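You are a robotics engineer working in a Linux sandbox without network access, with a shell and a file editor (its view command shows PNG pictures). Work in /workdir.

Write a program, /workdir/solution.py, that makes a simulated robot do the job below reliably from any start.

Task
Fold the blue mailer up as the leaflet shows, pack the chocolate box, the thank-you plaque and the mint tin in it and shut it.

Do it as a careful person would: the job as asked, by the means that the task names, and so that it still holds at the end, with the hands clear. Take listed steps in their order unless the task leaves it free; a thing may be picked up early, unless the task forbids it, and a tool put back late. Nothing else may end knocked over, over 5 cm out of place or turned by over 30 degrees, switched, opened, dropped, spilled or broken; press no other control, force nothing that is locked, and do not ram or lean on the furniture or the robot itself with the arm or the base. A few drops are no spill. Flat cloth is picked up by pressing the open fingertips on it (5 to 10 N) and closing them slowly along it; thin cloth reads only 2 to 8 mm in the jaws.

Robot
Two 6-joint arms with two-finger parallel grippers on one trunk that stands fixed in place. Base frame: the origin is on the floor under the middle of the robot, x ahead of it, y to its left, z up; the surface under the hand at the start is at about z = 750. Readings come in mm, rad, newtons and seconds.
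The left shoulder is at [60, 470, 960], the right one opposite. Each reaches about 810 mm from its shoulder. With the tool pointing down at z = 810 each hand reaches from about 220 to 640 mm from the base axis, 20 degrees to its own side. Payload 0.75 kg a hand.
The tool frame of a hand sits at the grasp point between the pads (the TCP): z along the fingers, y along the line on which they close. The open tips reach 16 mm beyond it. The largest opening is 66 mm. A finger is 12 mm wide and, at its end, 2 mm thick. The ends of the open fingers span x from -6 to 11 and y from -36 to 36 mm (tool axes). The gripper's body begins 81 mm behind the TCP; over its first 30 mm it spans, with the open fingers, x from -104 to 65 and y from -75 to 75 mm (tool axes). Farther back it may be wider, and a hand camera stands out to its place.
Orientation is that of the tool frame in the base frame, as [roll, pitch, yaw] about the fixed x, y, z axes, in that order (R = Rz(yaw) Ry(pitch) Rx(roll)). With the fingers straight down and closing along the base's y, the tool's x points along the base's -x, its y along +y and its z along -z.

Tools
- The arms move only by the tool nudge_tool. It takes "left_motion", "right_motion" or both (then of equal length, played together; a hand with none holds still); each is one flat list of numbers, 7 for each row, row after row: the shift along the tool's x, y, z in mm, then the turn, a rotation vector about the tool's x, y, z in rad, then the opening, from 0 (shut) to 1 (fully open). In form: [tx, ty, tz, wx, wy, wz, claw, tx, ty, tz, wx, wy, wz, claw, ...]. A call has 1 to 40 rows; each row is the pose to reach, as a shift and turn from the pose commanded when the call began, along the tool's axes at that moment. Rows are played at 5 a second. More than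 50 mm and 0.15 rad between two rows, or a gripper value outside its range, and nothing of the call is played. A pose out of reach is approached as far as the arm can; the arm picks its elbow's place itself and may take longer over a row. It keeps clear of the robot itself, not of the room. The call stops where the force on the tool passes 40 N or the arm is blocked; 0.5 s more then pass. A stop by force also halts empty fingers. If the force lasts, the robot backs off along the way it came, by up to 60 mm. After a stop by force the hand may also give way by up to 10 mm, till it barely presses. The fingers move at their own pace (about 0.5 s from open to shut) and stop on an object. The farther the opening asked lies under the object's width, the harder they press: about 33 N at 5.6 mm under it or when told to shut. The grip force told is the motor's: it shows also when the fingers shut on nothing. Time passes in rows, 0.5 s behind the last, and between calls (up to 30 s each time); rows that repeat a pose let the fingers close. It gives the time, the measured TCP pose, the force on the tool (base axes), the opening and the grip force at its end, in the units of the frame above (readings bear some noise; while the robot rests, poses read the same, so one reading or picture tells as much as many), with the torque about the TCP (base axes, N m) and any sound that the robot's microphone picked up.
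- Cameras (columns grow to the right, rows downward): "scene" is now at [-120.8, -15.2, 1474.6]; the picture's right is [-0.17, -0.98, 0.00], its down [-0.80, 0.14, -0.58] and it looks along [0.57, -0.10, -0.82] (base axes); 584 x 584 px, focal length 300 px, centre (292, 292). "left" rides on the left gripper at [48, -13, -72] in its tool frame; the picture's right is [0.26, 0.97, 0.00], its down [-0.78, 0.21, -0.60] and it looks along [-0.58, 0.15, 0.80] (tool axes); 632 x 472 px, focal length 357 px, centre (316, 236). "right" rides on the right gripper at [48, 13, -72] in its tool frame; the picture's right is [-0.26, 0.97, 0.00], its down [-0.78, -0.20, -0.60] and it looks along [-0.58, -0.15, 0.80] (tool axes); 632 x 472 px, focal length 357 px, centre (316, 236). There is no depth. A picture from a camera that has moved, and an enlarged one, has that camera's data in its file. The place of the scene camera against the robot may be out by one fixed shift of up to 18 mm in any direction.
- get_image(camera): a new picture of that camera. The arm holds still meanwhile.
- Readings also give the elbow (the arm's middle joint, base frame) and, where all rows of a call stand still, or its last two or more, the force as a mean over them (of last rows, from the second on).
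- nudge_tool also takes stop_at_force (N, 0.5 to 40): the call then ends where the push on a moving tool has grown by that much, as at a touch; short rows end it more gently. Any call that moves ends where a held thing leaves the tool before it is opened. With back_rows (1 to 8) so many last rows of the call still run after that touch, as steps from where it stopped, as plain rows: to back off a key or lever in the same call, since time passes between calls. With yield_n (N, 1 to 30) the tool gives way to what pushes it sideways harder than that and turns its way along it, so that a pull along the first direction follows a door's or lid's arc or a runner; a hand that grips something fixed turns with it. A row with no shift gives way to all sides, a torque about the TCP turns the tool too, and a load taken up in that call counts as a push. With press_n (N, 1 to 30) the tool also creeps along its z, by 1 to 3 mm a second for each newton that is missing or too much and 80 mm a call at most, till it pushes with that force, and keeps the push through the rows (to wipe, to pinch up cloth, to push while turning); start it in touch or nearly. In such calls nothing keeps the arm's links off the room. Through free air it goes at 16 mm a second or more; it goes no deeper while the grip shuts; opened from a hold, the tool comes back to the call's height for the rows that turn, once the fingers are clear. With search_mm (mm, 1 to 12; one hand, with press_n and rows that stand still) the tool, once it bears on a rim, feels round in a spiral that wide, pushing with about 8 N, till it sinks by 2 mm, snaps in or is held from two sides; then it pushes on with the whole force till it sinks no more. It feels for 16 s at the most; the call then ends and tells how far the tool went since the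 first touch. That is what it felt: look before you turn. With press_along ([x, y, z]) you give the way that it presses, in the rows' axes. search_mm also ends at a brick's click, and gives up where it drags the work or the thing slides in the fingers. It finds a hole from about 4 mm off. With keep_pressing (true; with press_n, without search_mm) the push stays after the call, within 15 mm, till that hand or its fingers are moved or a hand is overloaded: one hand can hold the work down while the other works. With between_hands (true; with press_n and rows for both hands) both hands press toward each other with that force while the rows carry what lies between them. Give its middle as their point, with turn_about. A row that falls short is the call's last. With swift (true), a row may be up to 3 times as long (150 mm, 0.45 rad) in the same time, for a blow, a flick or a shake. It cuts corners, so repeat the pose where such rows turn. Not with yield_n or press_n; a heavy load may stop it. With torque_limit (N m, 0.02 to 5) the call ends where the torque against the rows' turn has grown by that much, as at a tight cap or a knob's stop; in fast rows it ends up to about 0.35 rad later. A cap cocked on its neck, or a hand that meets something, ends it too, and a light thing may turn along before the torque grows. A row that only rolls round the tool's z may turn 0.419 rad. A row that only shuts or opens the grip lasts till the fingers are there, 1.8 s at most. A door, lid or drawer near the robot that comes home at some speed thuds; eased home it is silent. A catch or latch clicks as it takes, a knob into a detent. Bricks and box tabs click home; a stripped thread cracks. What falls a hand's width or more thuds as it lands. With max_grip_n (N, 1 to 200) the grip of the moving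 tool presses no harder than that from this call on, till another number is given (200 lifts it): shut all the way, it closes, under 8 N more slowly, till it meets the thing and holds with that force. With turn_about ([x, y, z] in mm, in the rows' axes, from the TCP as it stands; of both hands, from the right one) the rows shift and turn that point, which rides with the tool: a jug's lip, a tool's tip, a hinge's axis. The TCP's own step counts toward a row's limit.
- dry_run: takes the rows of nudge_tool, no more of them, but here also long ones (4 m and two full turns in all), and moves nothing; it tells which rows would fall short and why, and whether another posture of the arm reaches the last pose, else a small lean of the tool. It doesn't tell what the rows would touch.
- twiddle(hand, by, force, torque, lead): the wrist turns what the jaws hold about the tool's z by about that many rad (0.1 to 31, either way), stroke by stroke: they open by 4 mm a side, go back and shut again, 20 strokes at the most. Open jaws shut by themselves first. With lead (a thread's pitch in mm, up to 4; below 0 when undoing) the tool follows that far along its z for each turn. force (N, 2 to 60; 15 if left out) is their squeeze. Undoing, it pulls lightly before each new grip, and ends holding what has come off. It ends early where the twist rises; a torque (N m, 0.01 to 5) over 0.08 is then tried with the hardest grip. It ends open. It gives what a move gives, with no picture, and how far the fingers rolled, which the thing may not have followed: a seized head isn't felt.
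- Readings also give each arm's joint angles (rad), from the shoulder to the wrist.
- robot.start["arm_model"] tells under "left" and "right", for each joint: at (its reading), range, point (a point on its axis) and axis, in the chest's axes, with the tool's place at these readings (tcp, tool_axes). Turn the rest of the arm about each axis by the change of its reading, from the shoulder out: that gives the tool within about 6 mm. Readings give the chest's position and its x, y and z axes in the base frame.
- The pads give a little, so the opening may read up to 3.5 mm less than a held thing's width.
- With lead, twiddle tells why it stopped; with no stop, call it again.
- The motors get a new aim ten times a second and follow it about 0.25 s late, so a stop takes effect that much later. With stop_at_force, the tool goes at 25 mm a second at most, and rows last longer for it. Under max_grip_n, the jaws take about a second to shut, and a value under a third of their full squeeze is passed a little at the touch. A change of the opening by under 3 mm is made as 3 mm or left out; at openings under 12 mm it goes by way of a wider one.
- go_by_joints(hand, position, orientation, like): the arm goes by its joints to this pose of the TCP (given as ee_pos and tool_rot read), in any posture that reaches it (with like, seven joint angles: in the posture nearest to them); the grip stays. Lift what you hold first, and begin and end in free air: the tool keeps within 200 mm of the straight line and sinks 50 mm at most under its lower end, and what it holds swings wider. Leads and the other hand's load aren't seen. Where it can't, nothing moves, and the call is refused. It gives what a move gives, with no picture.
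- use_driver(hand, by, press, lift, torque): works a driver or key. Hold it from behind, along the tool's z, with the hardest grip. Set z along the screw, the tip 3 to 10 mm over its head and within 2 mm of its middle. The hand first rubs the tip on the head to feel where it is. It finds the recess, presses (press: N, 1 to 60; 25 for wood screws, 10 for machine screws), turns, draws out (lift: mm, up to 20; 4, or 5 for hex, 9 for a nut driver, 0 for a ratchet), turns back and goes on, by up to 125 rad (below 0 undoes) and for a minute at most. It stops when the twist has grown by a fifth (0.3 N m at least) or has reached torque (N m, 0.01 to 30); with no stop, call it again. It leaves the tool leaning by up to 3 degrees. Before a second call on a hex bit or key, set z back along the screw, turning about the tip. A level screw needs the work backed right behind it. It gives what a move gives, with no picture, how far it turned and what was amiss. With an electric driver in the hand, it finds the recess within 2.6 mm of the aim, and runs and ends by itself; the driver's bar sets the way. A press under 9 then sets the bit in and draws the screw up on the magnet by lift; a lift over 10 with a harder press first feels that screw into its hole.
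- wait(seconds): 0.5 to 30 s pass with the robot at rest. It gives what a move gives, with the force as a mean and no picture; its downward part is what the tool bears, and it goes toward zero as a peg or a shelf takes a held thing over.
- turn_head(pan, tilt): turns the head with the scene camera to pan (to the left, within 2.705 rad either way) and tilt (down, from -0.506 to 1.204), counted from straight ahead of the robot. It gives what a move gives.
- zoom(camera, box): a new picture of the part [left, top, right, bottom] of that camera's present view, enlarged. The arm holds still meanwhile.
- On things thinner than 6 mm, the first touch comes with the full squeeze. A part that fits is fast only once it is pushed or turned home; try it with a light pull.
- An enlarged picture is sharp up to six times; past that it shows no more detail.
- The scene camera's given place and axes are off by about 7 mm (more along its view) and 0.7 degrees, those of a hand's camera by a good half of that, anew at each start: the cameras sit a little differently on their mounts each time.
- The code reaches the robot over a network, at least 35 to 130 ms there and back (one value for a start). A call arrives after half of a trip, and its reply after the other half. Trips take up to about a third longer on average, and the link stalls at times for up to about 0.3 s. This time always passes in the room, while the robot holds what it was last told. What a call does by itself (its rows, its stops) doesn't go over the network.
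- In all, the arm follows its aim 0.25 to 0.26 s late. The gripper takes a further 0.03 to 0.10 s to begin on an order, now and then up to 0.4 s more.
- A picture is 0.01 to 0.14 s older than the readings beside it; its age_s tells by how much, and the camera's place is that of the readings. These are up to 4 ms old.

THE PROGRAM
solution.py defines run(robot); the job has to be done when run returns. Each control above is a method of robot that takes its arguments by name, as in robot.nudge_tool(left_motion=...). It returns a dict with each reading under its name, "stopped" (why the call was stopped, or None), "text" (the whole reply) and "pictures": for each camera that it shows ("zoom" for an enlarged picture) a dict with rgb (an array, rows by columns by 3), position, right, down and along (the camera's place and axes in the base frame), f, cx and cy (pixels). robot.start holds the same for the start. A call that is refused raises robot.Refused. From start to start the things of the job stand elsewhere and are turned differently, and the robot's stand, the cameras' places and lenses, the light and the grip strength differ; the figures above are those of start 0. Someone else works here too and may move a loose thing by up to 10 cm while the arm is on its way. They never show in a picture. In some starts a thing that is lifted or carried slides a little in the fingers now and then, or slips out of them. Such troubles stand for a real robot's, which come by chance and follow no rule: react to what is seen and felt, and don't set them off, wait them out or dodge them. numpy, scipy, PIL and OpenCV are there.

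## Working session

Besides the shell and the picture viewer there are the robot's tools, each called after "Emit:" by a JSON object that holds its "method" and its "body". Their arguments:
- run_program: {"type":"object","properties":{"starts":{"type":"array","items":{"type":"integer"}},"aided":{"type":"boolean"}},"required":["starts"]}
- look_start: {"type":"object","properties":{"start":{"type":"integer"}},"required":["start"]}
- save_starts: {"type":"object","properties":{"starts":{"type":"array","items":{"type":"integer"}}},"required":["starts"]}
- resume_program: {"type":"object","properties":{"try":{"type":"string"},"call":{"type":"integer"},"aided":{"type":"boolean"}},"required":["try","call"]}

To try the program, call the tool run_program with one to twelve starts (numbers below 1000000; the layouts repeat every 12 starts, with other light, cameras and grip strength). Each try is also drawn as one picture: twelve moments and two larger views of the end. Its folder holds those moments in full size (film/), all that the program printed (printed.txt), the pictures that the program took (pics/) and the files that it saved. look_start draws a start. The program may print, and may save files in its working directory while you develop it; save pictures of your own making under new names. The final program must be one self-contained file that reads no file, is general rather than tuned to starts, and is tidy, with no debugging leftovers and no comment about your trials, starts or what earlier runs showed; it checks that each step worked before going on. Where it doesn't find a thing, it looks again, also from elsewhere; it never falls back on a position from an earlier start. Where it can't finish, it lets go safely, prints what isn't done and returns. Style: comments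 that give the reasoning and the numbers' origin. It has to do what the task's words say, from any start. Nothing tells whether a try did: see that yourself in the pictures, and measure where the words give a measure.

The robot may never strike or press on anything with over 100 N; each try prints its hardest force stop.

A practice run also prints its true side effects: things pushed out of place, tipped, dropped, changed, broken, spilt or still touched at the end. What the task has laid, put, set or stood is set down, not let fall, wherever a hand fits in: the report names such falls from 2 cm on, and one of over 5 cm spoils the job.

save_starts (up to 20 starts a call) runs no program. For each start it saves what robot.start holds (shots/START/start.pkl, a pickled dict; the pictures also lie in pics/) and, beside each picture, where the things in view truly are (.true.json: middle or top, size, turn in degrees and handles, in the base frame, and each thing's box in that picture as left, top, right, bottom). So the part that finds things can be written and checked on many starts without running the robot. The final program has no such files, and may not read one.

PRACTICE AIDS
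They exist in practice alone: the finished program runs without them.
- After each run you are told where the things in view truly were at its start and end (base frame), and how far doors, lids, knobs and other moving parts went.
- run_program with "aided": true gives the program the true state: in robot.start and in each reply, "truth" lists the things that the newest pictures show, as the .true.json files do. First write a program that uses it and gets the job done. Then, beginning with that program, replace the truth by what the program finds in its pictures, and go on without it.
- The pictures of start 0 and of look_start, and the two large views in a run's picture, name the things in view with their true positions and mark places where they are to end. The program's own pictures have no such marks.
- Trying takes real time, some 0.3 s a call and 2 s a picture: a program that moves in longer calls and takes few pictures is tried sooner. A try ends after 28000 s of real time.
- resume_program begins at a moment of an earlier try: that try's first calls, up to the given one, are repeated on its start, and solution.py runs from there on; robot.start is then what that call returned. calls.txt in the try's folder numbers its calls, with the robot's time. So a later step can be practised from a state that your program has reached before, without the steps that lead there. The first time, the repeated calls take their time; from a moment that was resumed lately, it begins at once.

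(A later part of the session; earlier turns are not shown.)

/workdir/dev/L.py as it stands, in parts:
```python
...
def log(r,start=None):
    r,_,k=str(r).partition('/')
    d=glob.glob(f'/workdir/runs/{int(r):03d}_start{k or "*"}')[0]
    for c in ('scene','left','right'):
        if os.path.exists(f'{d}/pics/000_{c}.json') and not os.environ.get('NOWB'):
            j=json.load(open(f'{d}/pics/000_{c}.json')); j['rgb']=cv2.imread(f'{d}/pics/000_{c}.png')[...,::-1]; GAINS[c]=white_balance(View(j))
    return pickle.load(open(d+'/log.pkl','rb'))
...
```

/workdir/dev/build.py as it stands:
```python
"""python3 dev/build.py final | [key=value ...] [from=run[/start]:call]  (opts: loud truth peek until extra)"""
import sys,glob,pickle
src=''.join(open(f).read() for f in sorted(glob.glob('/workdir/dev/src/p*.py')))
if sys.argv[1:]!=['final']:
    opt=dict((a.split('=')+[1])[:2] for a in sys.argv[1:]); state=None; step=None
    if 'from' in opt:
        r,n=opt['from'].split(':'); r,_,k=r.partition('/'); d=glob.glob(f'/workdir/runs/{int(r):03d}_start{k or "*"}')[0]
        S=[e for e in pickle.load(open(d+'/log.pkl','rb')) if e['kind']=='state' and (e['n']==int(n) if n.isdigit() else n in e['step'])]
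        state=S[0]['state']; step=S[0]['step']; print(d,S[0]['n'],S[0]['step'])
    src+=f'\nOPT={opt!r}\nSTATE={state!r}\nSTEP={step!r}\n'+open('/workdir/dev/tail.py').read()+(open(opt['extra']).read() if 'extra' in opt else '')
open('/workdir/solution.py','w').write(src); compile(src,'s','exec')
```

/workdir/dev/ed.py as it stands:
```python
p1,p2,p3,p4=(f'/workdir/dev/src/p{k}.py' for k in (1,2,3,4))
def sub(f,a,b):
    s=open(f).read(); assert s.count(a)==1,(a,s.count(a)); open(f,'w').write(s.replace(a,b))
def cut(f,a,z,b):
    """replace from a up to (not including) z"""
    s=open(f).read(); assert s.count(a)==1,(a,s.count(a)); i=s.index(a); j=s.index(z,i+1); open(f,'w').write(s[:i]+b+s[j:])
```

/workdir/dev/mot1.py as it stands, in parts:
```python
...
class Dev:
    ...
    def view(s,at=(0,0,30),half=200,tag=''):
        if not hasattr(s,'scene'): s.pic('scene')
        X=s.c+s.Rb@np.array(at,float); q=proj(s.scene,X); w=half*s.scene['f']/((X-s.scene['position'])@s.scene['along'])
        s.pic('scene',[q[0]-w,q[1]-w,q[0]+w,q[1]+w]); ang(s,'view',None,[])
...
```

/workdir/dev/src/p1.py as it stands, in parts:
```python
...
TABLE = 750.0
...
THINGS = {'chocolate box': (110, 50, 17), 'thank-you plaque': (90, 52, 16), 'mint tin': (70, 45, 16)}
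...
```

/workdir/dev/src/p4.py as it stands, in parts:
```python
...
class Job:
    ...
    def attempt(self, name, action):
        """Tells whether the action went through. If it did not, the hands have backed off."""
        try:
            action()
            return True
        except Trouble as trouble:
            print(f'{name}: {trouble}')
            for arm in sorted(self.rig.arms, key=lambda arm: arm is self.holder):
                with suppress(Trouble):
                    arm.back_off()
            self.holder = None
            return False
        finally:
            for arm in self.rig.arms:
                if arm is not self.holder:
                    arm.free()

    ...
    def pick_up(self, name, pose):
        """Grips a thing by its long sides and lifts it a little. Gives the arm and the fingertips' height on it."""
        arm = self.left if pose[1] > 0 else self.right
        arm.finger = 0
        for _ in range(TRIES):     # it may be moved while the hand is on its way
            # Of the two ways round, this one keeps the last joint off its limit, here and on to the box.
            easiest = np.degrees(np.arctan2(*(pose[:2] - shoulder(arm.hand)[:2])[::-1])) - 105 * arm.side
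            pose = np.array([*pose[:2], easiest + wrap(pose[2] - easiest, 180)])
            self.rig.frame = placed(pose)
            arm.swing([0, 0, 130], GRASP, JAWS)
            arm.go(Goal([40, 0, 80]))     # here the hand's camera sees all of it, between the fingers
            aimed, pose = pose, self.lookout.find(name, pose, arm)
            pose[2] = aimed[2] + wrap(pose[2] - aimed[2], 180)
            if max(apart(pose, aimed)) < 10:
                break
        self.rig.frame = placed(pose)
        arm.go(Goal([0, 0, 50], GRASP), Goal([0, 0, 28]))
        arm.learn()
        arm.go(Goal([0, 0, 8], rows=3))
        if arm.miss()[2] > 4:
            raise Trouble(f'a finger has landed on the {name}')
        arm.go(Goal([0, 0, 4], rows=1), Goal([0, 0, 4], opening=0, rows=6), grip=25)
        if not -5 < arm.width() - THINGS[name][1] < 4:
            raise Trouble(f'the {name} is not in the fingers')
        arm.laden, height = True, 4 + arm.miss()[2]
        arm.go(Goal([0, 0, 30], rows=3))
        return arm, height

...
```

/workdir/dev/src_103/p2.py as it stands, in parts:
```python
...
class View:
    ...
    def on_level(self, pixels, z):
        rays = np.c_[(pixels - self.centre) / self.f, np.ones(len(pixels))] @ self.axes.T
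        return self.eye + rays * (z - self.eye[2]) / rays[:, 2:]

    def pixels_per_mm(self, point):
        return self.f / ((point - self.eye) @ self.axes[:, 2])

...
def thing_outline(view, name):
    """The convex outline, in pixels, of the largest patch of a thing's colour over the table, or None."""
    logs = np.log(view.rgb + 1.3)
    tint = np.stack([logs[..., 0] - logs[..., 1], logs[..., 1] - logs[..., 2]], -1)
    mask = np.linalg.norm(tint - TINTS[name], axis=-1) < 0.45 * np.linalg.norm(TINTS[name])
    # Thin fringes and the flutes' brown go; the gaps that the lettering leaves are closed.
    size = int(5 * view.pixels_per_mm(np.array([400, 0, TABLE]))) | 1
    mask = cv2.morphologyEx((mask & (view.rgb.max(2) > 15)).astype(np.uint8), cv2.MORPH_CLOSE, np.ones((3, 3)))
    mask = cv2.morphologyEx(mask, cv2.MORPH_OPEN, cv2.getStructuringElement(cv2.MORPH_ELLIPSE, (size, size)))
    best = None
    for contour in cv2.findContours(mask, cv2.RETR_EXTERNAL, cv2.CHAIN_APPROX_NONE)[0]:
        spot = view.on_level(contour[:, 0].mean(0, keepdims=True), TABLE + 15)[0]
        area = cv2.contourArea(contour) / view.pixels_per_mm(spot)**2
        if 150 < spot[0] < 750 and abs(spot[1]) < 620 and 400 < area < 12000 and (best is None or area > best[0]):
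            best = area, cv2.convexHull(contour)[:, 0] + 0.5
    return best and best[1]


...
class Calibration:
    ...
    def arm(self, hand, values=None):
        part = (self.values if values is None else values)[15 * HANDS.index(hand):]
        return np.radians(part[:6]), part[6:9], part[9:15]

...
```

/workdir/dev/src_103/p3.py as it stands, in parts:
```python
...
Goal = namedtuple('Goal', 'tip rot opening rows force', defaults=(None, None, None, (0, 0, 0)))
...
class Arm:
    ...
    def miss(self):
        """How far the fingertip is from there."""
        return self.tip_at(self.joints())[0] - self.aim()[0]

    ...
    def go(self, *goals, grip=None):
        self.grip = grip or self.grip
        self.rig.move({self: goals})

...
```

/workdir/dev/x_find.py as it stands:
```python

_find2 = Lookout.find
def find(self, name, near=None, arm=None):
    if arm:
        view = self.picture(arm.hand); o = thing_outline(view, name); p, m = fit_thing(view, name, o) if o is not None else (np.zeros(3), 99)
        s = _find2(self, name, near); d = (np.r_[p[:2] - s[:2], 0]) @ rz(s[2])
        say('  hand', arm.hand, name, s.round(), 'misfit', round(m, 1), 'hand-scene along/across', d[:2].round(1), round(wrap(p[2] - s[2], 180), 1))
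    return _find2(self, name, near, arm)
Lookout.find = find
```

Emit:
{"method": "resume_program", "body": {"try": "098_start43", "call": 481, "aided": true}}

```text
start 43: the program ran to its end; ended at 1003 s after 8 calls; force stops 0; side effects: none; picture: runs/107_start43/film.png
truly, at the start (base frame, mm): blue mailer middle [290.0, -39.0, 751.0], turned -77.0 degrees; chocolate box middle [356.0, 375.0, 758.0], turned -55.0 degrees; blue mailer inside top [294.0, -38.0, 753.0], turned -77.0 degrees; thank-you plaque middle [313.0, -401.0, 758.0], turned -117.0 degrees; mint tin middle [492.0, -272.0, 758.0], turned -61.0 degrees; blue mailer left back ear middle [353.0, 100.0, 751.0], turned to 0.0 degrees (shut 90.0, open 0.0); blue mailer left outer wall middle [259.0, 94.0, 751.0], turned to -0.0 degrees (shut 90.0, open 0.0); blue mailer back wall middle [382.0, -17.0, 751.0], turned to -0.0 degrees (shut 90.0, open 0.0); blue mailer left lid wing middle [445.0, 116.0, 751.0], turned to 0.0 degrees (shut 90.0, open 0.0); blue mailer left wall top middle [249.0, 133.0, 751.0], turned to 0.0 degrees (shut 90.0, open 0.0); blue mailer lid middle [472.0, 4.0, 751.0], turned to -0.0 degrees (shut 90.0, open 0.0); blue mailer left inner wall middle [240.0, 172.0, 751.0], turned to 0.0 degrees (shut 90.0, open 0.0); blue mailer right inner wall middle [340.0, -250.0, 751.0], turned to 0.0 degrees (shut 90.0, open 0.0); blue mailer right wall top middle [331.0, -211.0, 751.0], turned to 0.0 degrees (shut 90.0, open 0.0); blue mailer front wall middle [199.0, -60.0, 751.0], turned to -0.0 degrees (shut 90.0, open 0.0); blue mailer right outer wall middle [322.0, -171.0, 751.0], turned to -0.0 degrees (shut 90.0, open 0.0)
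truly, at the end (base frame, mm): blue mailer middle [381.0, -2.0, 751.0], turned -90.0 degrees; chocolate box middle [385.0, 3.0, 761.0], turned -90.0 degrees; blue mailer inside top [385.0, -2.0, 753.0], turned -90.0 degrees; thank-you plaque middle [315.0, -477.0, 758.0], turned -89.0 degrees; mint tin middle [493.0, -476.0, 758.0], turned -89.0 degrees; blue mailer right wall top middle [381.0, -97.0, 827.0], turned to 88.3 degrees (shut 90.0, open 0.0); blue mailer right outer wall middle [381.0, -100.0, 789.0], turned to 89.6 degrees (shut 90.0, open 0.0); blue mailer right inner wall middle [381.0, -93.0, 790.0], turned to 91.2 degrees (shut 90.0, open 0.0); blue mailer right back ear middle [413.0, -97.0, 788.0], turned to 89.5 degrees (shut 90.0, open 0.0); blue mailer right lid wing middle [457.0, -84.0, 885.0], turned to 99.0 degrees (shut 90.0, open 0.0); blue mailer left wall top middle [381.0, 94.0, 827.0], turned to 90.3 degrees (shut 90.0, open 0.0); mailer leaflet middle [661.0, 367.0, 883.0], turned -72.0 degrees; blue mailer left lid wing middle [457.0, 81.0, 885.0], turned to 98.9 degrees (shut 90.0, open 0.0); blue mailer left inner wall middle [381.0, 90.0, 790.0], turned to 89.1 degrees (shut 90.0, open 0.0); blue mailer left back ear middle [413.0, 94.0, 788.0], turned to 89.5 degrees (shut 90.0, open 0.0); blue mailer front wall middle [324.0, -2.0, 789.0], turned to 89.4 degrees (shut 90.0, open 0.0)
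truly, parts that move: blue mailer left back ear turns from 90 (shut) to 0 (open) degrees: 0 at the start, -78.8 to 172 on the way, 89.5 at the end; blue mailer left outer wall turns from 90 (shut) to 0 (open) degrees: -0 at the start, -0 to 90.4 on the way, 89.6 at the end; blue mailer back wall turns from 90 (shut) to 0 (open) degrees: -0 at the start, -0.1 to 162.1 on the way, 89.1 at the end; blue mailer left lid wing turns from 90 (shut) to 0 (open) degrees: 0 at the start, -0.4 to 172 on the way, 98.9 at the end; blue mailer left wall top turns from 90 (shut) to 0 (open) degrees: 0 at the start, -0.7 to 99.5 on the way, 90.3 at the end; blue mailer lid turns from 90 (shut) to 0 (open) degrees: -0 at the start, -72.9 to 3 on the way, -43.6 at the end; blue mailer left inner wall turns from 90 (shut) to 0 (open) degrees: 0 at the start, -0.3 to 107.5 on the way, 89.1 at the end; blue mailer right inner wall turns from 90 (shut) to 0 (open) degrees: 0 at the start, -0.1 to 109.8 on the way, 91.2 at the end
ERROR error("OpenCV(4.12.0) /io/opencv/modules/imgproc/src/filterengine.hpp:367: error: (-215:Assertion failed) anchor.inside(Rect(0, 0, ksize.width, ksize.height)) in function 'normalizeAnchor'\n") [('logged', 1914), ('pack', 1702), ('pick_up', 1651), ('find', 1957), ('thing_outline', 523)]
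```

```bash
cd /workdir && d=$(ls -d runs/*_start43 | tail -1); echo $d; cut -c1-200 $d/dev.txt | sed -n 1,30p; ls $d/pics | tail -30
```

```text
runs/107_start43
481 PACK THE THANK-YOU PLAQUE t=997
484   at [378.6  -1.7  -0. ] err [ 0.3 -0.1 -0.1] 3 looks
533_zoom.json
533_zoom.png
535_scene.json
535_scene.png
536_zoom.json
536_zoom.png
537_zoom.json
537_zoom.png
538_zoom.json
538_zoom.png
541_right.json
541_right.png
```

```bash
cd /workdir && cat > /tmp/e.py <<'EOF'
exec(open('/workdir/dev/ed.py').read())
sub(p2,"    size = int(5 * view.pixels_per_mm(np.array([400, 0, TABLE]))) | 1\n","    size = int(5 * abs(view.pixels_per_mm(view.on_level(view.centre[None], TABLE)[0]))) | 1\n")
sub(p4,"""        except Trouble as trouble:
            print(f'{name}: {trouble}')""","""        except (Trouble, ValueError) as trouble:     # the latter from a fit that has nothing to go on
            print(f'{name}: {trouble}')""")
EOF
python3 /tmp/e.py; python3 dev/build.py extra=dev/x_find.py until=lower "from=98/43:481"
```

```text
/workdir/runs/098_start43 481 pack the thank-you plaque
```

Emit:
{"method": "resume_program", "body": {"try": "098_start43", "call": 481, "aided": true}}

```text
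start 43: the program ran to its end; ended at 1079 s after 68 calls; force stops 1, the hardest at 44 N; side effects: none; picture: runs/108_start43/film.png
truly, at the start (base frame, mm): blue mailer middle [290.0, -39.0, 751.0], turned -77.0 degrees; chocolate box middle [356.0, 375.0, 758.0], turned -55.0 degrees; blue mailer inside top [294.0, -38.0, 753.0], turned -77.0 degrees; thank-you plaque middle [313.0, -401.0, 758.0], turned -117.0 degrees; mint tin middle [492.0, -272.0, 758.0], turned -61.0 degrees; blue mailer left back ear middle [353.0, 100.0, 751.0], turned to 0.0 degrees (shut 90.0, open 0.0); blue mailer left outer wall middle [259.0, 94.0, 751.0], turned to -0.0 degrees (shut 90.0, open 0.0); blue mailer back wall middle [382.0, -17.0, 751.0], turned to -0.0 degrees (shut 90.0, open 0.0); blue mailer left lid wing middle [445.0, 116.0, 751.0], turned to 0.0 degrees (shut 90.0, open 0.0); blue mailer left wall top middle [249.0, 133.0, 751.0], turned to 0.0 degrees (shut 90.0, open 0.0); blue mailer lid middle [472.0, 4.0, 751.0], turned to -0.0 degrees (shut 90.0, open 0.0); blue mailer left inner wall middle [240.0, 172.0, 751.0], turned to 0.0 degrees (shut 90.0, open 0.0); blue mailer right inner wall middle [340.0, -250.0, 751.0], turned to 0.0 degrees (shut 90.0, open 0.0); blue mailer right wall top middle [331.0, -211.0, 751.0], turned to 0.0 degrees (shut 90.0, open 0.0); blue mailer front wall middle [199.0, -60.0, 751.0], turned to -0.0 degrees (shut 90.0, open 0.0); blue mailer right outer wall middle [322.0, -171.0, 751.0], turned to -0.0 degrees (shut 90.0, open 0.0)
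truly, at the end (base frame, mm): blue mailer middle [381.0, -2.0, 751.0], turned -90.0 degrees; chocolate box middle [385.0, 3.0, 761.0], turned -90.0 degrees; blue mailer inside top [385.0, -2.0, 753.0], turned -90.0 degrees; thank-you plaque middle [383.0, 0.0, 778.0], turned -90.0 degrees; mint tin middle [384.0, -1.0, 794.0], turned -90.0 degrees; blue mailer right wall top middle [381.0, -97.0, 827.0], turned to 88.3 degrees (shut 90.0, open 0.0); blue mailer left wall top middle [381.0, 94.0, 827.0], turned to 90.3 degrees (shut 90.0, open 0.0); mailer leaflet middle [661.0, 367.0, 883.0], turned -72.0 degrees; blue mailer right lid wing middle [457.0, -84.0, 885.0], turned to 98.9 degrees (shut 90.0, open 0.0); blue mailer left lid wing middle [457.0, 81.0, 885.0], turned to 98.9 degrees (shut 90.0, open 0.0); blue mailer right front ear middle [350.0, -97.0, 788.0], turned to 89.5 degrees (shut 90.0, open 0.0); blue mailer right outer wall middle [381.0, -100.0, 789.0], turned to 89.6 degrees (shut 90.0, open 0.0); blue mailer left front ear middle [350.0, 93.0, 788.0], turned to 89.5 degrees (shut 90.0, open 0.0); blue mailer left outer wall middle [381.0, 97.0, 789.0], turned to 89.6 degrees (shut 90.0, open 0.0); blue mailer right inner wall middle [381.0, -93.0, 790.0], turned to 91.2 degrees (shut 90.0, open 0.0); blue mailer left inner wall middle [381.0, 90.0, 790.0], turned to 89.1 degrees (shut 90.0, open 0.0)
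truly, parts that move: blue mailer left back ear turns from 90 (shut) to 0 (open) degrees: 0 at the start, 0 to 0 on the way, 0 at the end; blue mailer left outer wall turns from 90 (shut) to 0 (open) degrees: -0 at the start, -0 to 89.6 on the way, 89.6 at the end; blue mailer back wall turns from 90 (shut) to 0 (open) degrees: -0 at the start, -0 to 89.1 on the way, 89.1 at the end; blue mailer left lid wing turns from 90 (shut) to 0 (open) degrees: 0 at the start, 0 to 98.9 on the way, 98.9 at the end; blue mailer left wall top turns from 90 (shut) to 0 (open) degrees: 0 at the start, 0 to 90.3 on the way, 90.3 at the end; blue mailer lid turns from 90 (shut) to 0 (open) degrees: -0 at the start, -43.6 to -0 on the way, -43.6 at the end; blue mailer left inner wall turns from 90 (shut) to 0 (open) degrees: 0 at the start, 0 to 89.1 on the way, 89.1 at the end; blue mailer right inner wall turns from 90 (shut) to 0 (open) degrees: 0 at the start, 0 to 91.2 on the way, 91.2 at the end
pack the thank-you plaque: stopped in row 3 (right hand): the force on the tool passed its limit at 44 N (the readings are from after the stop); the commanded pose is now the measured one
```

```bash
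cd /workdir && d=$(ls -d runs/*_start43 | tail -1); echo $d; cut -c1-200 $d/dev.txt | sed -n 1,30p; ls $d/pics | grep right.png | tail -4
```

```text
runs/108_start43
481 PACK THE THANK-YOU PLAQUE t=997
484   at [378.6  -1.7  -0. ] err [ 0.3 -0.1 -0.1] 3 looks
490   find thank-you plaque [ 312. -477.   87.] err [-0.8  0.3 -4.3]
490   hand right thank-you plaque [ 312. -477.   87.] misfit 1.2 hand-scene along/across [-1.8  3.4] 3.6
491   find thank-you plaque [ 308. -478.   90.] err [-4.4 -1.5 -0.6]
493     stopped in row 3 (right hand): the force on the tool passed its limit 
493   TROUBLE stopped in row 3 (right hand): the force on the tool passed its limit at 44 N (the reading [('pack', 1702), ('pick_up', 1658)]
496   at [378.6  -1.7  -0. ] err [ 0.3 -0.1 -0.1] 
501 PACK THE THANK-YOU PLAQUE t=1014
504   at [378.6  -1.7  -0. ] err [ 0.3 -0.1 -0.1] 3 looks
510   find thank-you plaque [ 260. -472.   87.] err [-1.5  0.4 -3.7]
510   hand right thank-you plaque [ 260. -472.   87.] misfit 1.2 hand-scene along/across [-2.3  2.7] 3.3
511   find thank-you plaque [ 257. -474.   90.] err [-4.4 -1.8 -0.6]
517   at [378.6  -1.6  -0.1] err [ 0.   0.2 -0.1] 
525   at [378.6  -1.7  -0.1] err [ 0.3 -0.1 -0.1] 
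526 PACK THE MINT TIN t=1046
527   at [378.6  -1.6  -0.1] err [ 0.3 -0.1 -0.1] 
533   hand right mint tin [ 489. -475.   90.] misfit 0.8 hand-scene along/across [-1.8  1.7] 0.0
534   find mint tin [ 487. -477.   91.] err [-3.7 -1.4 -0.5]
540   at [378.6  -1.6  -0.1] err [ 0.1  0.3 -0.1] 
548   at [378.7  -1.7  -0.1] err [ 0.4 -0.1 -0.1] 
562_right.png
564_right.png
585_right.png
587_right.png
```

```bash
cd /workdir && python3 - <<'EOF'
exec(open('/workdir/dev/L.py').read())
for r in ('98/43','98/44','98/48'):
    L=log(r); last=None
    for e in L:
        if e['kind'] in('zoom','get_image') and e['r'].get('truth'):
            for t in e['r']['truth']:
                if t['name'] in THINGS:
                    k=t['name']; p=np.array([*t['centre'][:2],t['yaw']],float)
                    last=last or {}
                    if k in last and np.abs(p-last[k][1]).max()>3: print(r,last[k][0],'->',e['n'],k,last[k][1],p)
                    last[k]=(e['n'],p)
        if e['kind']=='nudge_tool' and e['r'].get('stopped') and 'force' in e['r']['stopped']: print(r,e['n'],'STOP')
EOF
grep -n "TROUBLE" runs/098_start48/dev.txt | cut -c1-150
```

```text
98/43 68 -> 79 chocolate box [356. 375. -55.] [352. 478. -90.]
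98/43 87 -> 98 thank-you plaque [ 313. -401. -117.] [ 315. -477.  -89.]
98/43 106 -> 117 mint tin [ 492. -272.  -61.] [ 493. -476.  -89.]
98/43 466 -> 472 chocolate box [352. 478. -90.] [356. 204. -91.]
98/43 472 -> 480 chocolate box [356. 204. -91.] [385.   3. -90.]
98/43 489 STOP
98/43 487 -> 492 thank-you plaque [ 315. -477.  -89.] [ 264. -472.  -89.]
98/43 505 -> 512 thank-you plaque [ 264. -472.  -89.] [ 271. -472.  -91.]
98/43 525 -> 531 thank-you plaque [ 271. -472.  -91.] [ 359. -201.  -90.]
98/43 531 -> 539 thank-you plaque [ 359. -201.  -90.] [384.  -1. -90.]
98/43 546 -> 552 mint tin [ 493. -476.  -89.] [ 357. -203.  -90.]
98/43 552 -> 560 mint tin [ 357. -203.  -90.] [386.  -4. -90.]
98/43 567 -> 575 chocolate box [386.   4. -90.] [393.   6. -90.]
98/43 567 -> 575 thank-you plaque [385.   0. -90.] [392.   2. -90.]
98/43 567 -> 575 mint tin [386.  -4. -90.] [394.  -2. -91.]
98/43 580 -> 595 chocolate box [393.   6. -90.] [395.   9. -82.]
98/43 580 -> 595 thank-you plaque [392.   2. -90.] [396.   4. -82.]
98/43 580 -> 595 mint tin [394.  -2. -91.] [399.   1. -82.]
98/44 69 STOP
98/44 67 -> 73 chocolate box [322. 375. -72.] [302. 330. -76.]
98/44 81 -> 92 chocolate box [302. 330. -76.] [302. 477. -90.]
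98/44 100 -> 111 thank-you plaque [ 319. -282.  -71.] [ 315. -475.  -89.]
98/44 119 -> 130 mint tin [ 459. -374. -100.] [ 455. -477.  -90.]
98/48 68 -> 79 chocolate box [468. 252. -97.] [464. 475. -91.]
98/48 87 -> 92 thank-you plaque [ 321. -409. -100.] [ 388. -404. -101.]
98/48 100 -> 111 thank-you plaque [ 388. -404. -101.] [ 389. -480.  -90.]
98/48 119 -> 130 mint tin [ 508. -266. -116.] [ 509. -481.  -90.]
98/48 515 -> 521 chocolate box [464. 475. -91.] [356. 200. -91.]
98/48 521 -> 529 chocolate box [356. 200. -91.] [385.   1. -90.]
98/48 536 -> 542 thank-you plaque [ 389. -480.  -90.] [ 360. -205.  -89.]
98/48 542 -> 550 thank-you plaque [ 360. -205.  -89.] [387.  -6. -90.]
98/48 557 -> 563 mint tin [ 509. -481.  -90.] [ 361. -204.  -90.]
98/48 563 -> 571 mint tin [ 361. -204.  -90.] [388.  -8. -90.]
98/48 578 -> 586 chocolate box [388.   2. -90.] [398.   5. -90.]
98/48 578 -> 586 thank-you plaque [389.  -6. -89.] [398.  -3. -89.]
98/48 578 -> 586 mint tin [388.  -8. -90.] [397.  -5. -90.]
98/48 591 -> 606 chocolate box [398.   5. -90.] [403.   7. -83.]
98/48 591 -> 606 thank-you plaque [398.  -3. -89.] [404.   0. -83.]
98/48 591 -> 606 mint tin [397.  -5. -90.] [403.  -2. -83.]
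13:89   TROUBLE a finger has landed on the thank-you plaque [('clear', 1665), ('pick_up', 1644)]
90:483   TROUBLE the mailer cannot be made out [('inspect_lid', 1792), ('survey', 1848)]
```

```bash
cd /workdir && cat > /tmp/e.py <<'EOF'
exec(open('/workdir/dev/ed.py').read())
sub(p4,'''        arm.go(Goal([0, 0, 8], rows=3))
        if arm.miss()[2] > 4:''','''        arm.go(Goal([0, 0, 10.5], rows=3))     # just deep enough to feel a thing that is 16 mm high
        if arm.miss()[2] > 3:''')
sub(p4,"arm.go(Goal([0, 0, 4], rows=1), Goal([0, 0, 4], opening=0, rows=6), grip=25)","arm.go(Goal([0, 0, 4], rows=2), Goal([0, 0, 4], opening=0, rows=6), grip=25)")
EOF
python3 /tmp/e.py; python3 dev/dry2.py | cut -c1-140 | head -3; cp -r dev/src dev/src_109; python3 dev/build.py
```

```text
0 [13.8  0.   8.9] undone [] 381 calls 3722.0 rows 127 pics
1 [ 6.9 12.   8.9] undone [] 382 calls 3709.0 rows 127 pics
2 [-6.9 12.   8.9] undone [] 382 calls 3676.0 rows 127 pics
```

Emit:
{"method": "run_program", "body": {"starts": [50,51,52,53,54,55,56,57,58,59], "aided": true}}

```text
start 50: the program ran to its end; ended at 1363 s after 615 calls; force stops 0; side effects: none; picture: runs/109_start50/film.png
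truly, at the start (base frame, mm): blue mailer middle [346.0, -65.0, 751.0], turned -74.0 degrees; chocolate box middle [434.0, 375.0, 758.0], turned -63.0 degrees; blue mailer inside top [350.0, -64.0, 753.0], turned -74.0 degrees; thank-you plaque middle [287.0, -351.0, 758.0], turned -83.0 degrees; mint tin middle [449.0, -361.0, 758.0], turned -79.0 degrees; blue mailer right inner wall middle [405.0, -274.0, 751.0], turned to 0.0 degrees (shut 90.0, open 0.0); blue mailer right wall top middle [394.0, -235.0, 751.0], turned to 0.0 degrees (shut 90.0, open 0.0); blue mailer right outer wall middle [383.0, -196.0, 751.0], turned to -0.0 degrees (shut 90.0, open 0.0); blue mailer right back ear middle [468.0, -155.0, 751.0], turned to 0.0 degrees (shut 90.0, open 0.0); blue mailer right front ear middle [290.0, -206.0, 751.0], turned to -0.0 degrees (shut 90.0, open 0.0); blue mailer left outer wall middle [309.0, 66.0, 751.0], turned to -0.0 degrees (shut 90.0, open 0.0); blue mailer left wall top middle [297.0, 105.0, 751.0], turned to 0.0 degrees (shut 90.0, open 0.0); blue mailer left front ear middle [224.0, 25.0, 751.0], turned to -0.0 degrees (shut 90.0, open 0.0); blue mailer left inner wall middle [286.0, 144.0, 751.0], turned to 0.0 degrees (shut 90.0, open 0.0); blue mailer left back ear middle [402.0, 76.0, 751.0], turned to 0.0 degrees (shut 90.0, open 0.0); blue mailer right lid wing middle [556.0, -125.0, 751.0], turned to 0.0 degrees (shut 90.0, open 0.0)
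truly, at the end (base frame, mm): blue mailer middle [395.0, 5.0, 751.0], turned -83.0 degrees; blue mailer left wall top middle [383.0, 99.0, 827.0], turned to 89.4 degrees (shut 90.0, open 0.0); mailer leaflet middle [657.0, 387.0, 883.0], turned -82.0 degrees; blue mailer right wall top middle [406.0, -90.0, 827.0], turned to 87.6 degrees (shut 90.0, open 0.0); blue mailer left outer wall middle [383.0, 103.0, 789.0], turned to 89.6 degrees (shut 90.0, open 0.0); blue mailer left front ear middle [352.0, 95.0, 788.0], turned to 89.5 degrees (shut 90.0, open 0.0); blue mailer left inner wall middle [383.0, 95.0, 790.0], turned to 90.1 degrees (shut 90.0, open 0.0); blue mailer left lid wing middle [385.0, 87.0, 800.0], turned to 98.6 degrees (shut 90.0, open 0.0); blue mailer right front ear middle [375.0, -94.0, 788.0], turned to 89.5 degrees (shut 90.0, open 0.0); blue mailer right outer wall middle [407.0, -93.0, 789.0], turned to 89.6 degrees (shut 90.0, open 0.0); blue mailer right inner wall middle [406.0, -86.0, 790.0], turned to 91.8 degrees (shut 90.0, open 0.0); blue mailer right lid wing middle [405.0, -77.0, 800.0], turned to 98.7 degrees (shut 90.0, open 0.0)
truly, parts that move: blue mailer right inner wall turns from 90 (shut) to 0 (open) degrees: 0 at the start, 0 to 110 on the way, 91.8 at the end; blue mailer right wall top turns from 90 (shut) to 0 (open) degrees: 0 at the start, -1.9 to 99.2 on the way, 87.6 at the end; blue mailer right outer wall turns from 90 (shut) to 0 (open) degrees: -0 at the start, -0 to 90.3 on the way, 89.6 at the end; blue mailer right back ear turns from 90 (shut) to 0 (open) degrees: 0 at the start, -78.9 to 172 on the way, 89.5 at the end; blue mailer right front ear turns from 90 (shut) to 0 (open) degrees: -0 at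 the start, -62.4 to 172 on the way, 89.5 at the end; blue mailer left outer wall turns from 90 (shut) to 0 (open) degrees: -0 at the start, -0 to 90.3 on the way, 89.6 at the end; blue mailer left wall top turns from 90 (shut) to 0 (open) degrees: 0 at the start, -4.1 to 99.5 on the way, 89.4 at the end; blue mailer left front ear turns from 90 (shut) to 0 (open) degrees: -0 at the start, -62.4 to 172 on the way, 89.5 at the end
615 DONE

start 51: the program ran to its end; ended at 1184 s after 548 calls; force stops 0; side effects: none; picture: runs/109_start51/film.png
truly, at the start (base frame, mm): blue mailer middle [313.0, -18.0, 751.0], turned -123.0 degrees; chocolate box middle [460.0, 370.0, 758.0], turned -89.0 degrees; blue mailer inside top [316.0, -20.0, 753.0], turned -123.0 degrees; thank-you plaque middle [322.0, -264.0, 758.0], turned -87.0 degrees; mint tin middle [516.0, -340.0, 758.0], turned -76.0 degrees; blue mailer right lid wing middle [406.0, -215.0, 751.0], turned to 0.0 degrees (shut 90.0, open 0.0); blue mailer right back ear middle [325.0, -169.0, 751.0], turned to 0.0 degrees (shut 90.0, open 0.0); blue mailer right wall top middle [217.0, -166.0, 751.0], turned to 0.0 degrees (shut 90.0, open 0.0); blue mailer right outer wall middle [239.0, -132.0, 751.0], turned to -0.0 degrees (shut 90.0, open 0.0); blue mailer right inner wall middle [195.0, -200.0, 751.0], turned to 0.0 degrees (shut 90.0, open 0.0); blue mailer lid middle [469.0, -119.0, 751.0], turned to -0.0 degrees (shut 90.0, open 0.0); blue mailer back wall middle [392.0, -69.0, 751.0], turned to -0.0 degrees (shut 90.0, open 0.0); blue mailer front wall middle [234.0, 33.0, 751.0], turned to -0.0 degrees (shut 90.0, open 0.0); blue mailer tuck flap middle [544.0,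 -167.0, 751.0], turned to -0.0 degrees (shut 90.0, open 0.0); blue mailer left front ear middle [300.0, 133.0, 751.0], turned to -0.0 degrees (shut 90.0, open 0.0); blue mailer left outer wall middle [387.0, 96.0, 751.0], turned to -0.0 degrees (shut 90.0, open 0.0)
truly, at the end (base frame, mm): blue mailer middle [392.0, 2.0, 751.0], turned -82.0 degrees; blue mailer left wall top middle [379.0, 96.0, 827.0], turned to 89.9 degrees (shut 90.0, open 0.0); blue mailer right wall top middle [406.0, -92.0, 827.0], turned to 88.0 degrees (shut 90.0, open 0.0); blue mailer left outer wall middle [378.0, 99.0, 789.0], turned to 89.6 degrees (shut 90.0, open 0.0); blue mailer right front ear middle [375.0, -97.0, 788.0], turned to 89.5 degrees (shut 90.0, open 0.0); blue mailer left front ear middle [347.0, 92.0, 788.0], turned to 89.5 degrees (shut 90.0, open 0.0); blue mailer left inner wall middle [379.0, 92.0, 790.0], turned to 89.6 degrees (shut 90.0, open 0.0); blue mailer right outer wall middle [407.0, -96.0, 789.0], turned to 89.6 degrees (shut 90.0, open 0.0); blue mailer left lid wing middle [383.0, 84.0, 797.0], turned to 98.5 degrees (shut 90.0, open 0.0); blue mailer right inner wall middle [406.0, -88.0, 790.0], turned to 91.5 degrees (shut 90.0, open 0.0); blue mailer right lid wing middle [407.0, -80.0, 797.0], turned to 98.5 degrees (shut 90.0, open 0.0); mailer leaflet middle [695.0, 345.0, 883.0], turned -79.0 degrees
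truly, parts that move: blue mailer right lid wing turns from 90 (shut) to 0 (open) degrees: 0 at the start, -1.4 to 172 on the way, 98.5 at the end; blue mailer right back ear turns from 90 (shut) to 0 (open) degrees: 0 at the start, -78.9 to 172 on the way, 89.5 at the end; blue mailer right wall top turns from 90 (shut) to 0 (open) degrees: 0 at the start, -1.7 to 91.6 on the way, 88 at the end; blue mailer right outer wall turns from 90 (shut) to 0 (open) degrees: -0 at the start, -0 to 90.5 on the way, 89.6 at the end; blue mailer right inner wall turns from 90 (shut) to 0 (open) degrees: 0 at the start, 0 to 109.8 on the way, 91.5 at the end; blue mailer lid turns from 90 (shut) to 0 (open) degrees: -0 at the start, -83.5 to 91.5 on the way, 91.4 at the end; blue mailer back wall turns from 90 (shut) to 0 (open) degrees: -0 at the start, -0.1 to 161.8 on the way, 91 at the end; blue mailer front wall turns from 90 (shut) to 0 (open) degrees: -0 at the start, -0 to 156 on the way, 89.3 at the end
548 DONE

start 52: the program ran to its end; ended at 1154 s after 523 calls; force stops 0; side effects: none; picture: runs/109_start52/film.png
truly, at the start (base frame, mm): blue mailer middle [285.0, -3.0, 751.0], turned -96.0 degrees; chocolate box middle [355.0, 380.0, 758.0], turned -74.0 degrees; blue mailer inside top [289.0, -4.0, 753.0], turned -96.0 degrees; thank-you plaque middle [409.0, -255.0, 758.0], turned -53.0 degrees; mint tin middle [530.0, -235.0, 758.0], turned -52.0 degrees; blue mailer left outer wall middle [299.0, 132.0, 751.0], turned to -0.0 degrees (shut 90.0, open 0.0); blue mailer left wall top middle [303.0, 173.0, 751.0], turned to 0.0 degrees (shut 90.0, open 0.0); blue mailer left back ear middle [389.0, 107.0, 751.0], turned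 to 0.0 degrees (shut 90.0, open 0.0); blue mailer left inner wall middle [307.0, 213.0, 751.0], turned to 0.0 degrees (shut 90.0, open 0.0); blue mailer right back ear middle [364.0, -132.0, 751.0], turned to 0.0 degrees (shut 90.0, open 0.0); blue mailer right inner wall middle [262.0, -219.0, 751.0], turned to 0.0 degrees (shut 90.0, open 0.0); blue mailer right wall top middle [266.0, -179.0, 751.0], turned to 0.0 degrees (shut 90.0, open 0.0); blue mailer left front ear middle [205.0, 126.0, 751.0], turned to -0.0 degrees (shut 90.0, open 0.0); blue mailer right outer wall middle [271.0, -138.0, 751.0], turned to -0.0 degrees (shut 90.0, open 0.0); blue mailer right lid wing middle [458.0, -137.0, 751.0], turned to 0.0 degrees (shut 90.0, open 0.0); blue mailer back wall middle [378.0, -13.0, 751.0], turned to -0.0 degrees (shut 90.0, open 0.0)
truly, at the end (base frame, mm): blue mailer middle [389.0, 1.0, 751.0], turned -81.0 degrees; blue mailer left wall top middle [375.0, 95.0, 827.0], turned to 89.3 degrees (shut 90.0, open 0.0); blue mailer right wall top middle [403.0, -93.0, 827.0], turned to 88.9 degrees (shut 90.0, open 0.0); blue mailer left outer wall middle [374.0, 98.0, 789.0], turned to 89.6 degrees (shut 90.0, open 0.0); blue mailer right front ear middle [372.0, -98.0, 788.0], turned to 89.6 degrees (shut 90.0, open 0.0); blue mailer left front ear middle [343.0, 90.0, 788.0], turned to 89.6 degrees (shut 90.0, open 0.0); blue mailer left inner wall middle [375.0, 91.0, 790.0], turned to 90.2 degrees (shut 90.0, open 0.0); blue mailer right outer wall middle [404.0, -97.0, 789.0], turned to 89.6 degrees (shut 90.0, open 0.0); blue mailer left lid wing middle [379.0, 83.0, 797.0], turned to 98.6 degrees (shut 90.0, open 0.0); blue mailer right inner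 wall middle [403.0, -90.0, 790.0], turned to 90.6 degrees (shut 90.0, open 0.0); blue mailer right lid wing middle [403.0, -81.0, 797.0], turned to 98.7 degrees (shut 90.0, open 0.0); mailer leaflet middle [713.0, 365.0, 883.0], turned -89.0 degrees
truly, parts that move: blue mailer left outer wall turns from 90 (shut) to 0 (open) degrees: -0 at the start, -0 to 90.4 on the way, 89.6 at the end; blue mailer left wall top turns from 90 (shut) to 0 (open) degrees: 0 at the start, -0.1 to 99.2 on the way, 89.3 at the end; blue mailer left back ear turns from 90 (shut) to 0 (open) degrees: 0 at the start, -78.9 to 172 on the way, 89.5 at the end; blue mailer left inner wall turns from 90 (shut) to 0 (open) degrees: 0 at the start, -2.4 to 110 on the way, 90.2 at the end; blue mailer right back ear turns from 90 (shut) to 0 (open) degrees: 0 at the start, -78.9 to 172 on the way, 89.5 at the end; blue mailer right inner wall turns from 90 (shut) to 0 (open) degrees: 0 at the start, 0 to 109.7 on the way, 90.6 at the end; blue mailer right wall top turns from 90 (shut) to 0 (open) degrees: 0 at the start, -1.5 to 98.8 on the way, 88.9 at the end; blue mailer left front ear turns from 90 (shut) to 0 (open) degrees: -0 at the start, -61.2 to 172 on the way, 89.6 at the end
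523 DONE

start 53: the program ran to its end; ended at 1246 s after 564 calls; force stops 0; side effects: none; picture: runs/109_start53/film.png
truly, at the start (base frame, mm): blue mailer middle [310.0, -41.0, 751.0], turned -110.0 degrees; chocolate box middle [347.0, 346.0, 758.0], turned -98.0 degrees; blue mailer inside top [313.0, -43.0, 753.0], turned -110.0 degrees; thank-you plaque middle [312.0, -378.0, 758.0], turned -63.0 degrees; mint tin middle [443.0, -311.0, 758.0], turned -105.0 degrees; blue mailer left outer wall middle [356.0, 86.0, 751.0], turned to -0.0 degrees (shut 90.0, open 0.0); blue mailer left back ear middle [438.0, 40.0, 751.0], turned to 0.0 degrees (shut 90.0, open 0.0); blue mailer left wall top middle [370.0, 125.0, 751.0], turned to 0.0 degrees (shut 90.0, open 0.0); blue mailer left front ear middle [264.0, 103.0, 751.0], turned to -0.0 degrees (shut 90.0, open 0.0); blue mailer back wall middle [398.0, -74.0, 751.0], turned to -0.0 degrees (shut 90.0, open 0.0); blue mailer right back ear middle [355.0, -186.0, 751.0], turned to 0.0 degrees (shut 90.0, open 0.0); blue mailer front wall middle [221.0, -9.0, 751.0], turned to -0.0 degrees (shut 90.0, open 0.0); blue mailer left inner wall middle [384.0, 163.0, 751.0], turned to 0.0 degrees (shut 90.0, open 0.0); blue mailer right lid wing middle [445.0, -213.0, 751.0], turned to 0.0 degrees (shut 90.0, open 0.0); blue mailer right inner wall middle [235.0, -245.0, 751.0], turned to 0.0 degrees (shut 90.0, open 0.0); blue mailer right wall top middle [249.0, -208.0, 751.0], turned to 0.0 degrees (shut 90.0, open 0.0)
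truly, at the end (base frame, mm): blue mailer middle [390.0, 6.0, 751.0], turned -81.0 degrees; blue mailer left wall top middle [376.0, 100.0, 827.0], turned to 90.1 degrees (shut 90.0, open 0.0); blue mailer right wall top middle [405.0, -88.0, 827.0], turned to 87.8 degrees (shut 90.0, open 0.0); blue mailer left outer wall middle [375.0, 103.0, 789.0], turned to 89.6 degrees (shut 90.0, open 0.0); blue mailer right front ear middle [374.0, -93.0, 788.0], turned to 89.5 degrees (shut 90.0, open 0.0); blue mailer left front ear middle [345.0, 95.0, 788.0], turned to 89.5 degrees (shut 90.0, open 0.0); blue mailer left inner wall middle [376.0, 96.0, 790.0], turned to 89.4 degrees (shut 90.0, open 0.0); blue mailer right outer wall middle [406.0, -91.0, 789.0], turned to 89.6 degrees (shut 90.0, open 0.0); blue mailer left lid wing middle [380.0, 88.0, 797.0], turned to 98.5 degrees (shut 90.0, open 0.0); blue mailer right inner wall middle [405.0, -84.0, 790.0], turned to 91.6 degrees (shut 90.0, open 0.0); blue mailer right lid wing middle [405.0, -76.0, 797.0], turned to 98.5 degrees (shut 90.0, open 0.0)
truly, parts that move: blue mailer left outer wall turns from 90 (shut) to 0 (open) degrees: -0 at the start, -0 to 90.4 on the way, 89.6 at the end; blue mailer left back ear turns from 90 (shut) to 0 (open) degrees: 0 at the start, -78.9 to 172 on the way, 89.5 at the end; blue mailer left wall top turns from 90 (shut) to 0 (open) degrees: 0 at the start, 0 to 99.3 on the way, 90.1 at the end; blue mailer left front ear turns from 90 (shut) to 0 (open) degrees: -0 at the start, -62.8 to 172 on the way, 89.5 at the end; blue mailer back wall turns from 90 (shut) to 0 (open) degrees: -0 at the start, -0 to 161.8 on the way, 91 at the end; blue mailer right back ear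 turns from 90 (shut) to 0 (open) degrees: 0 at the start, -78.9 to 172 on the way, 89.5 at the end; blue mailer front wall turns from 90 (shut) to 0 (open) degrees: -0 at the start, -0 to 156.5 on the way, 89.3 at the end; blue mailer left inner wall turns from 90 (shut) to 0 (open) degrees: 0 at the start, 0 to 106.5 on the way, 89.4 at the end
move the thank-you plaque out of the way: the thank-you plaque is not in the fingers
564 DONE

start 54: the program ran to its end; ended at 1209 s after 535 calls; force stops 0; side effects: none; picture: runs/109_start54/film.png
truly, at the start (base frame, mm): blue mailer middle [312.0, -76.0, 751.0], turned -124.0 degrees; chocolate box middle [328.0, 365.0, 758.0], turned -64.0 degrees; blue mailer inside top [315.0, -78.0, 753.0], turned -124.0 degrees; thank-you plaque middle [291.0, -387.0, 758.0], turned -89.0 degrees; mint tin middle [378.0, -366.0, 758.0], turned -100.0 degrees; blue mailer left outer wall middle [389.0, 36.0, 751.0], turned to -0.0 degrees (shut 90.0, open 0.0); blue mailer left front ear middle [303.0, 75.0, 751.0], turned to -0.0 degrees (shut 90.0, open 0.0); blue mailer left wall top middle [412.0, 70.0, 751.0], turned to 0.0 degrees (shut 90.0, open 0.0); blue mailer left inner wall middle [434.0, 103.0, 751.0], turned to 0.0 degrees (shut 90.0, open 0.0); blue mailer left back ear middle [456.0, -29.0, 751.0], turned to 0.0 degrees (shut 90.0, open 0.0); blue mailer front wall middle [234.0, -23.0, 751.0], turned to -0.0 degrees (shut 90.0, open 0.0); blue mailer right lid wing middle [401.0, -276.0, 751.0], turned to 0.0 degrees (shut 90.0, open 0.0); blue mailer back wall middle [390.0, -129.0, 751.0], turned to -0.0 degrees (shut 90.0, open 0.0); blue mailer tuck flap middle [539.0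, -231.0, 751.0], turned to -0.0 degrees (shut 90.0, open 0.0); blue mailer left lid wing middle [530.0, -86.0, 751.0], turned to 0.0 degrees (shut 90.0, open 0.0); blue mailer right back ear middle [321.0, -228.0, 751.0], turned to 0.0 degrees (shut 90.0, open 0.0)
truly, at the end (base frame, mm): blue mailer middle [393.0, 2.0, 751.0], turned -82.0 degrees; blue mailer left wall top middle [380.0, 97.0, 827.0], turned to 89.7 degrees (shut 90.0, open 0.0); blue mailer right wall top middle [406.0, -92.0, 827.0], turned to 88.0 degrees (shut 90.0, open 0.0); blue mailer left outer wall middle [380.0, 100.0, 789.0], turned to 89.6 degrees (shut 90.0, open 0.0); blue mailer right front ear middle [375.0, -96.0, 788.0], turned to 89.5 degrees (shut 90.0, open 0.0); blue mailer left front ear middle [349.0, 92.0, 788.0], turned to 89.5 degrees (shut 90.0, open 0.0); blue mailer left inner wall middle [381.0, 93.0, 790.0], turned to 89.8 degrees (shut 90.0, open 0.0); blue mailer right outer wall middle [407.0, -95.0, 789.0], turned to 89.6 degrees (shut 90.0, open 0.0); blue mailer left lid wing middle [384.0, 85.0, 797.0], turned to 98.6 degrees (shut 90.0, open 0.0); blue mailer right inner wall middle [406.0, -88.0, 790.0], turned to 91.4 degrees (shut 90.0, open 0.0); blue mailer right lid wing middle [406.0, -79.0, 797.0], turned to 98.7 degrees (shut 90.0, open 0.0)
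truly, parts that move: blue mailer left outer wall turns from 90 (shut) to 0 (open) degrees: -0 at the start, -0 to 90.3 on the way, 89.6 at the end; blue mailer left front ear turns from 90 (shut) to 0 (open) degrees: -0 at the start, -53 to 172 on the way, 89.5 at the end; blue mailer left wall top turns from 90 (shut) to 0 (open) degrees: 0 at the start, 0 to 99.5 on the way, 89.7 at the end; blue mailer left inner wall turns from 90 (shut) to 0 (open) degrees: 0 at the start, -0.1 to 107.4 on the way, 89.8 at the end; blue mailer left back ear turns from 90 (shut) to 0 (open) degrees: 0 at the start, -78.8 to 172 on the way, 89.5 at the end; blue mailer front wall turns from 90 (shut) to 0 (open) degrees: -0 at the start, -0 to 153.6 on the way, 89.3 at the end; blue mailer right lid wing turns from 90 (shut) to 0 (open) degrees: 0 at the start, -1.3 to 172 on the way, 98.7 at the end; blue mailer back wall turns from 90 (shut) to 0 (open) degrees: -0 at the start, -0.1 to 161.9 on the way, 91 at the end
535 DONE

start 55: the program ran to its end; ended at 1170 s after 532 calls; force stops 0; side effects: none; picture: runs/109_start55/film.png
truly, at the start (base frame, mm): blue mailer middle [290.0, -39.0, 751.0], turned -77.0 degrees; chocolate box middle [356.0, 375.0, 758.0], turned -55.0 degrees; blue mailer inside top [294.0, -38.0, 753.0], turned -77.0 degrees; thank-you plaque middle [313.0, -401.0, 758.0], turned -117.0 degrees; mint tin middle [492.0, -272.0, 758.0], turned -61.0 degrees; blue mailer right inner wall middle [340.0, -250.0, 751.0], turned to 0.0 degrees (shut 90.0, open 0.0); blue mailer left outer wall middle [259.0, 94.0, 751.0], turned to -0.0 degrees (shut 90.0, open 0.0); blue mailer right wall top middle [331.0, -211.0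, 751.0], turned to 0.0 degrees (shut 90.0, open 0.0); blue mailer left back ear middle [353.0, 100.0, 751.0], turned to 0.0 degrees (shut 90.0, open 0.0); blue mailer left wall top middle [249.0, 133.0, 751.0], turned to 0.0 degrees (shut 90.0, open 0.0); blue mailer right outer wall middle [322.0, -171.0, 751.0], turned to -0.0 degrees (shut 90.0, open 0.0); blue mailer back wall middle [382.0, -17.0, 751.0], turned to -0.0 degrees (shut 90.0, open 0.0); blue mailer left inner wall middle [240.0, 172.0, 751.0], turned to 0.0 degrees (shut 90.0, open 0.0); blue mailer front wall middle [199.0, -60.0, 751.0], turned to -0.0 degrees (shut 90.0, open 0.0); blue mailer right back ear middle [408.0, -134.0, 751.0], turned to 0.0 degrees (shut 90.0, open 0.0); blue mailer right front ear middle [228.0, -177.0, 751.0], turned to -0.0 degrees (shut 90.0, open 0.0)
truly, at the end (base frame, mm): blue mailer middle [397.0, 1.0, 751.0], turned -83.0 degrees; blue mailer left wall top middle [386.0, 96.0, 827.0], turned to 88.9 degrees (shut 90.0, open 0.0); mailer leaflet middle [661.0, 367.0, 883.0], turned -72.0 degrees; blue mailer right wall top middle [408.0, -93.0, 827.0], turned to 89.6 degrees (shut 90.0, open 0.0); blue mailer left outer wall middle [385.0, 99.0, 789.0], turned to 89.6 degrees (shut 90.0, open 0.0); blue mailer right front ear middle [377.0, -97.0, 788.0], turned to 89.5 degrees (shut 90.0, open 0.0); blue mailer left front ear middle [354.0, 92.0, 788.0], turned to 89.5 degrees (shut 90.0, open 0.0); blue mailer left inner wall middle [386.0, 92.0, 790.0], turned to 90.5 degrees (shut 90.0, open 0.0); blue mailer right outer wall middle [409.0, -97.0, 789.0], turned to 89.6 degrees (shut 90.0, open 0.0); blue mailer left lid wing middle [389.0, 84.0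, 797.0], turned to 98.5 degrees (shut 90.0, open 0.0); blue mailer right inner wall middle [408.0, -89.0, 790.0], turned to 89.8 degrees (shut 90.0, open 0.0); blue mailer right lid wing middle [409.0, -81.0, 797.0], turned to 98.6 degrees (shut 90.0, open 0.0)
truly, parts that move: blue mailer right inner wall turns from 90 (shut) to 0 (open) degrees: 0 at the start, 0 to 107.7 on the way, 89.8 at the end; blue mailer left outer wall turns from 90 (shut) to 0 (open) degrees: -0 at the start, -0 to 90.3 on the way, 89.6 at the end; blue mailer right wall top turns from 90 (shut) to 0 (open) degrees: 0 at the start, 0 to 98.8 on the way, 89.6 at the end; blue mailer left back ear turns from 90 (shut) to 0 (open) degrees: 0 at the start, -78.9 to 172 on the way, 89.5 at the end; blue mailer left wall top turns from 90 (shut) to 0 (open) degrees: 0 at the start, 0 to 99.4 on the way, 88.9 at the end; blue mailer right outer wall turns from 90 (shut) to 0 (open) degrees: -0 at the start, -0 to 90.3 on the way, 89.6 at the end; blue mailer back wall turns from 90 (shut) to 0 (open) degrees: -0 at the start, -0 to 161.9 on the way, 91 at the end; blue mailer left inner wall turns from 90 (shut) to 0 (open) degrees: 0 at the start, -0.1 to 109.9 on the way, 90.5 at the end
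532 DONE

start 56: the program ran to its end; ended at 1356 s after 641 calls; force stops 0; side effects: none; picture: runs/109_start56/film.png
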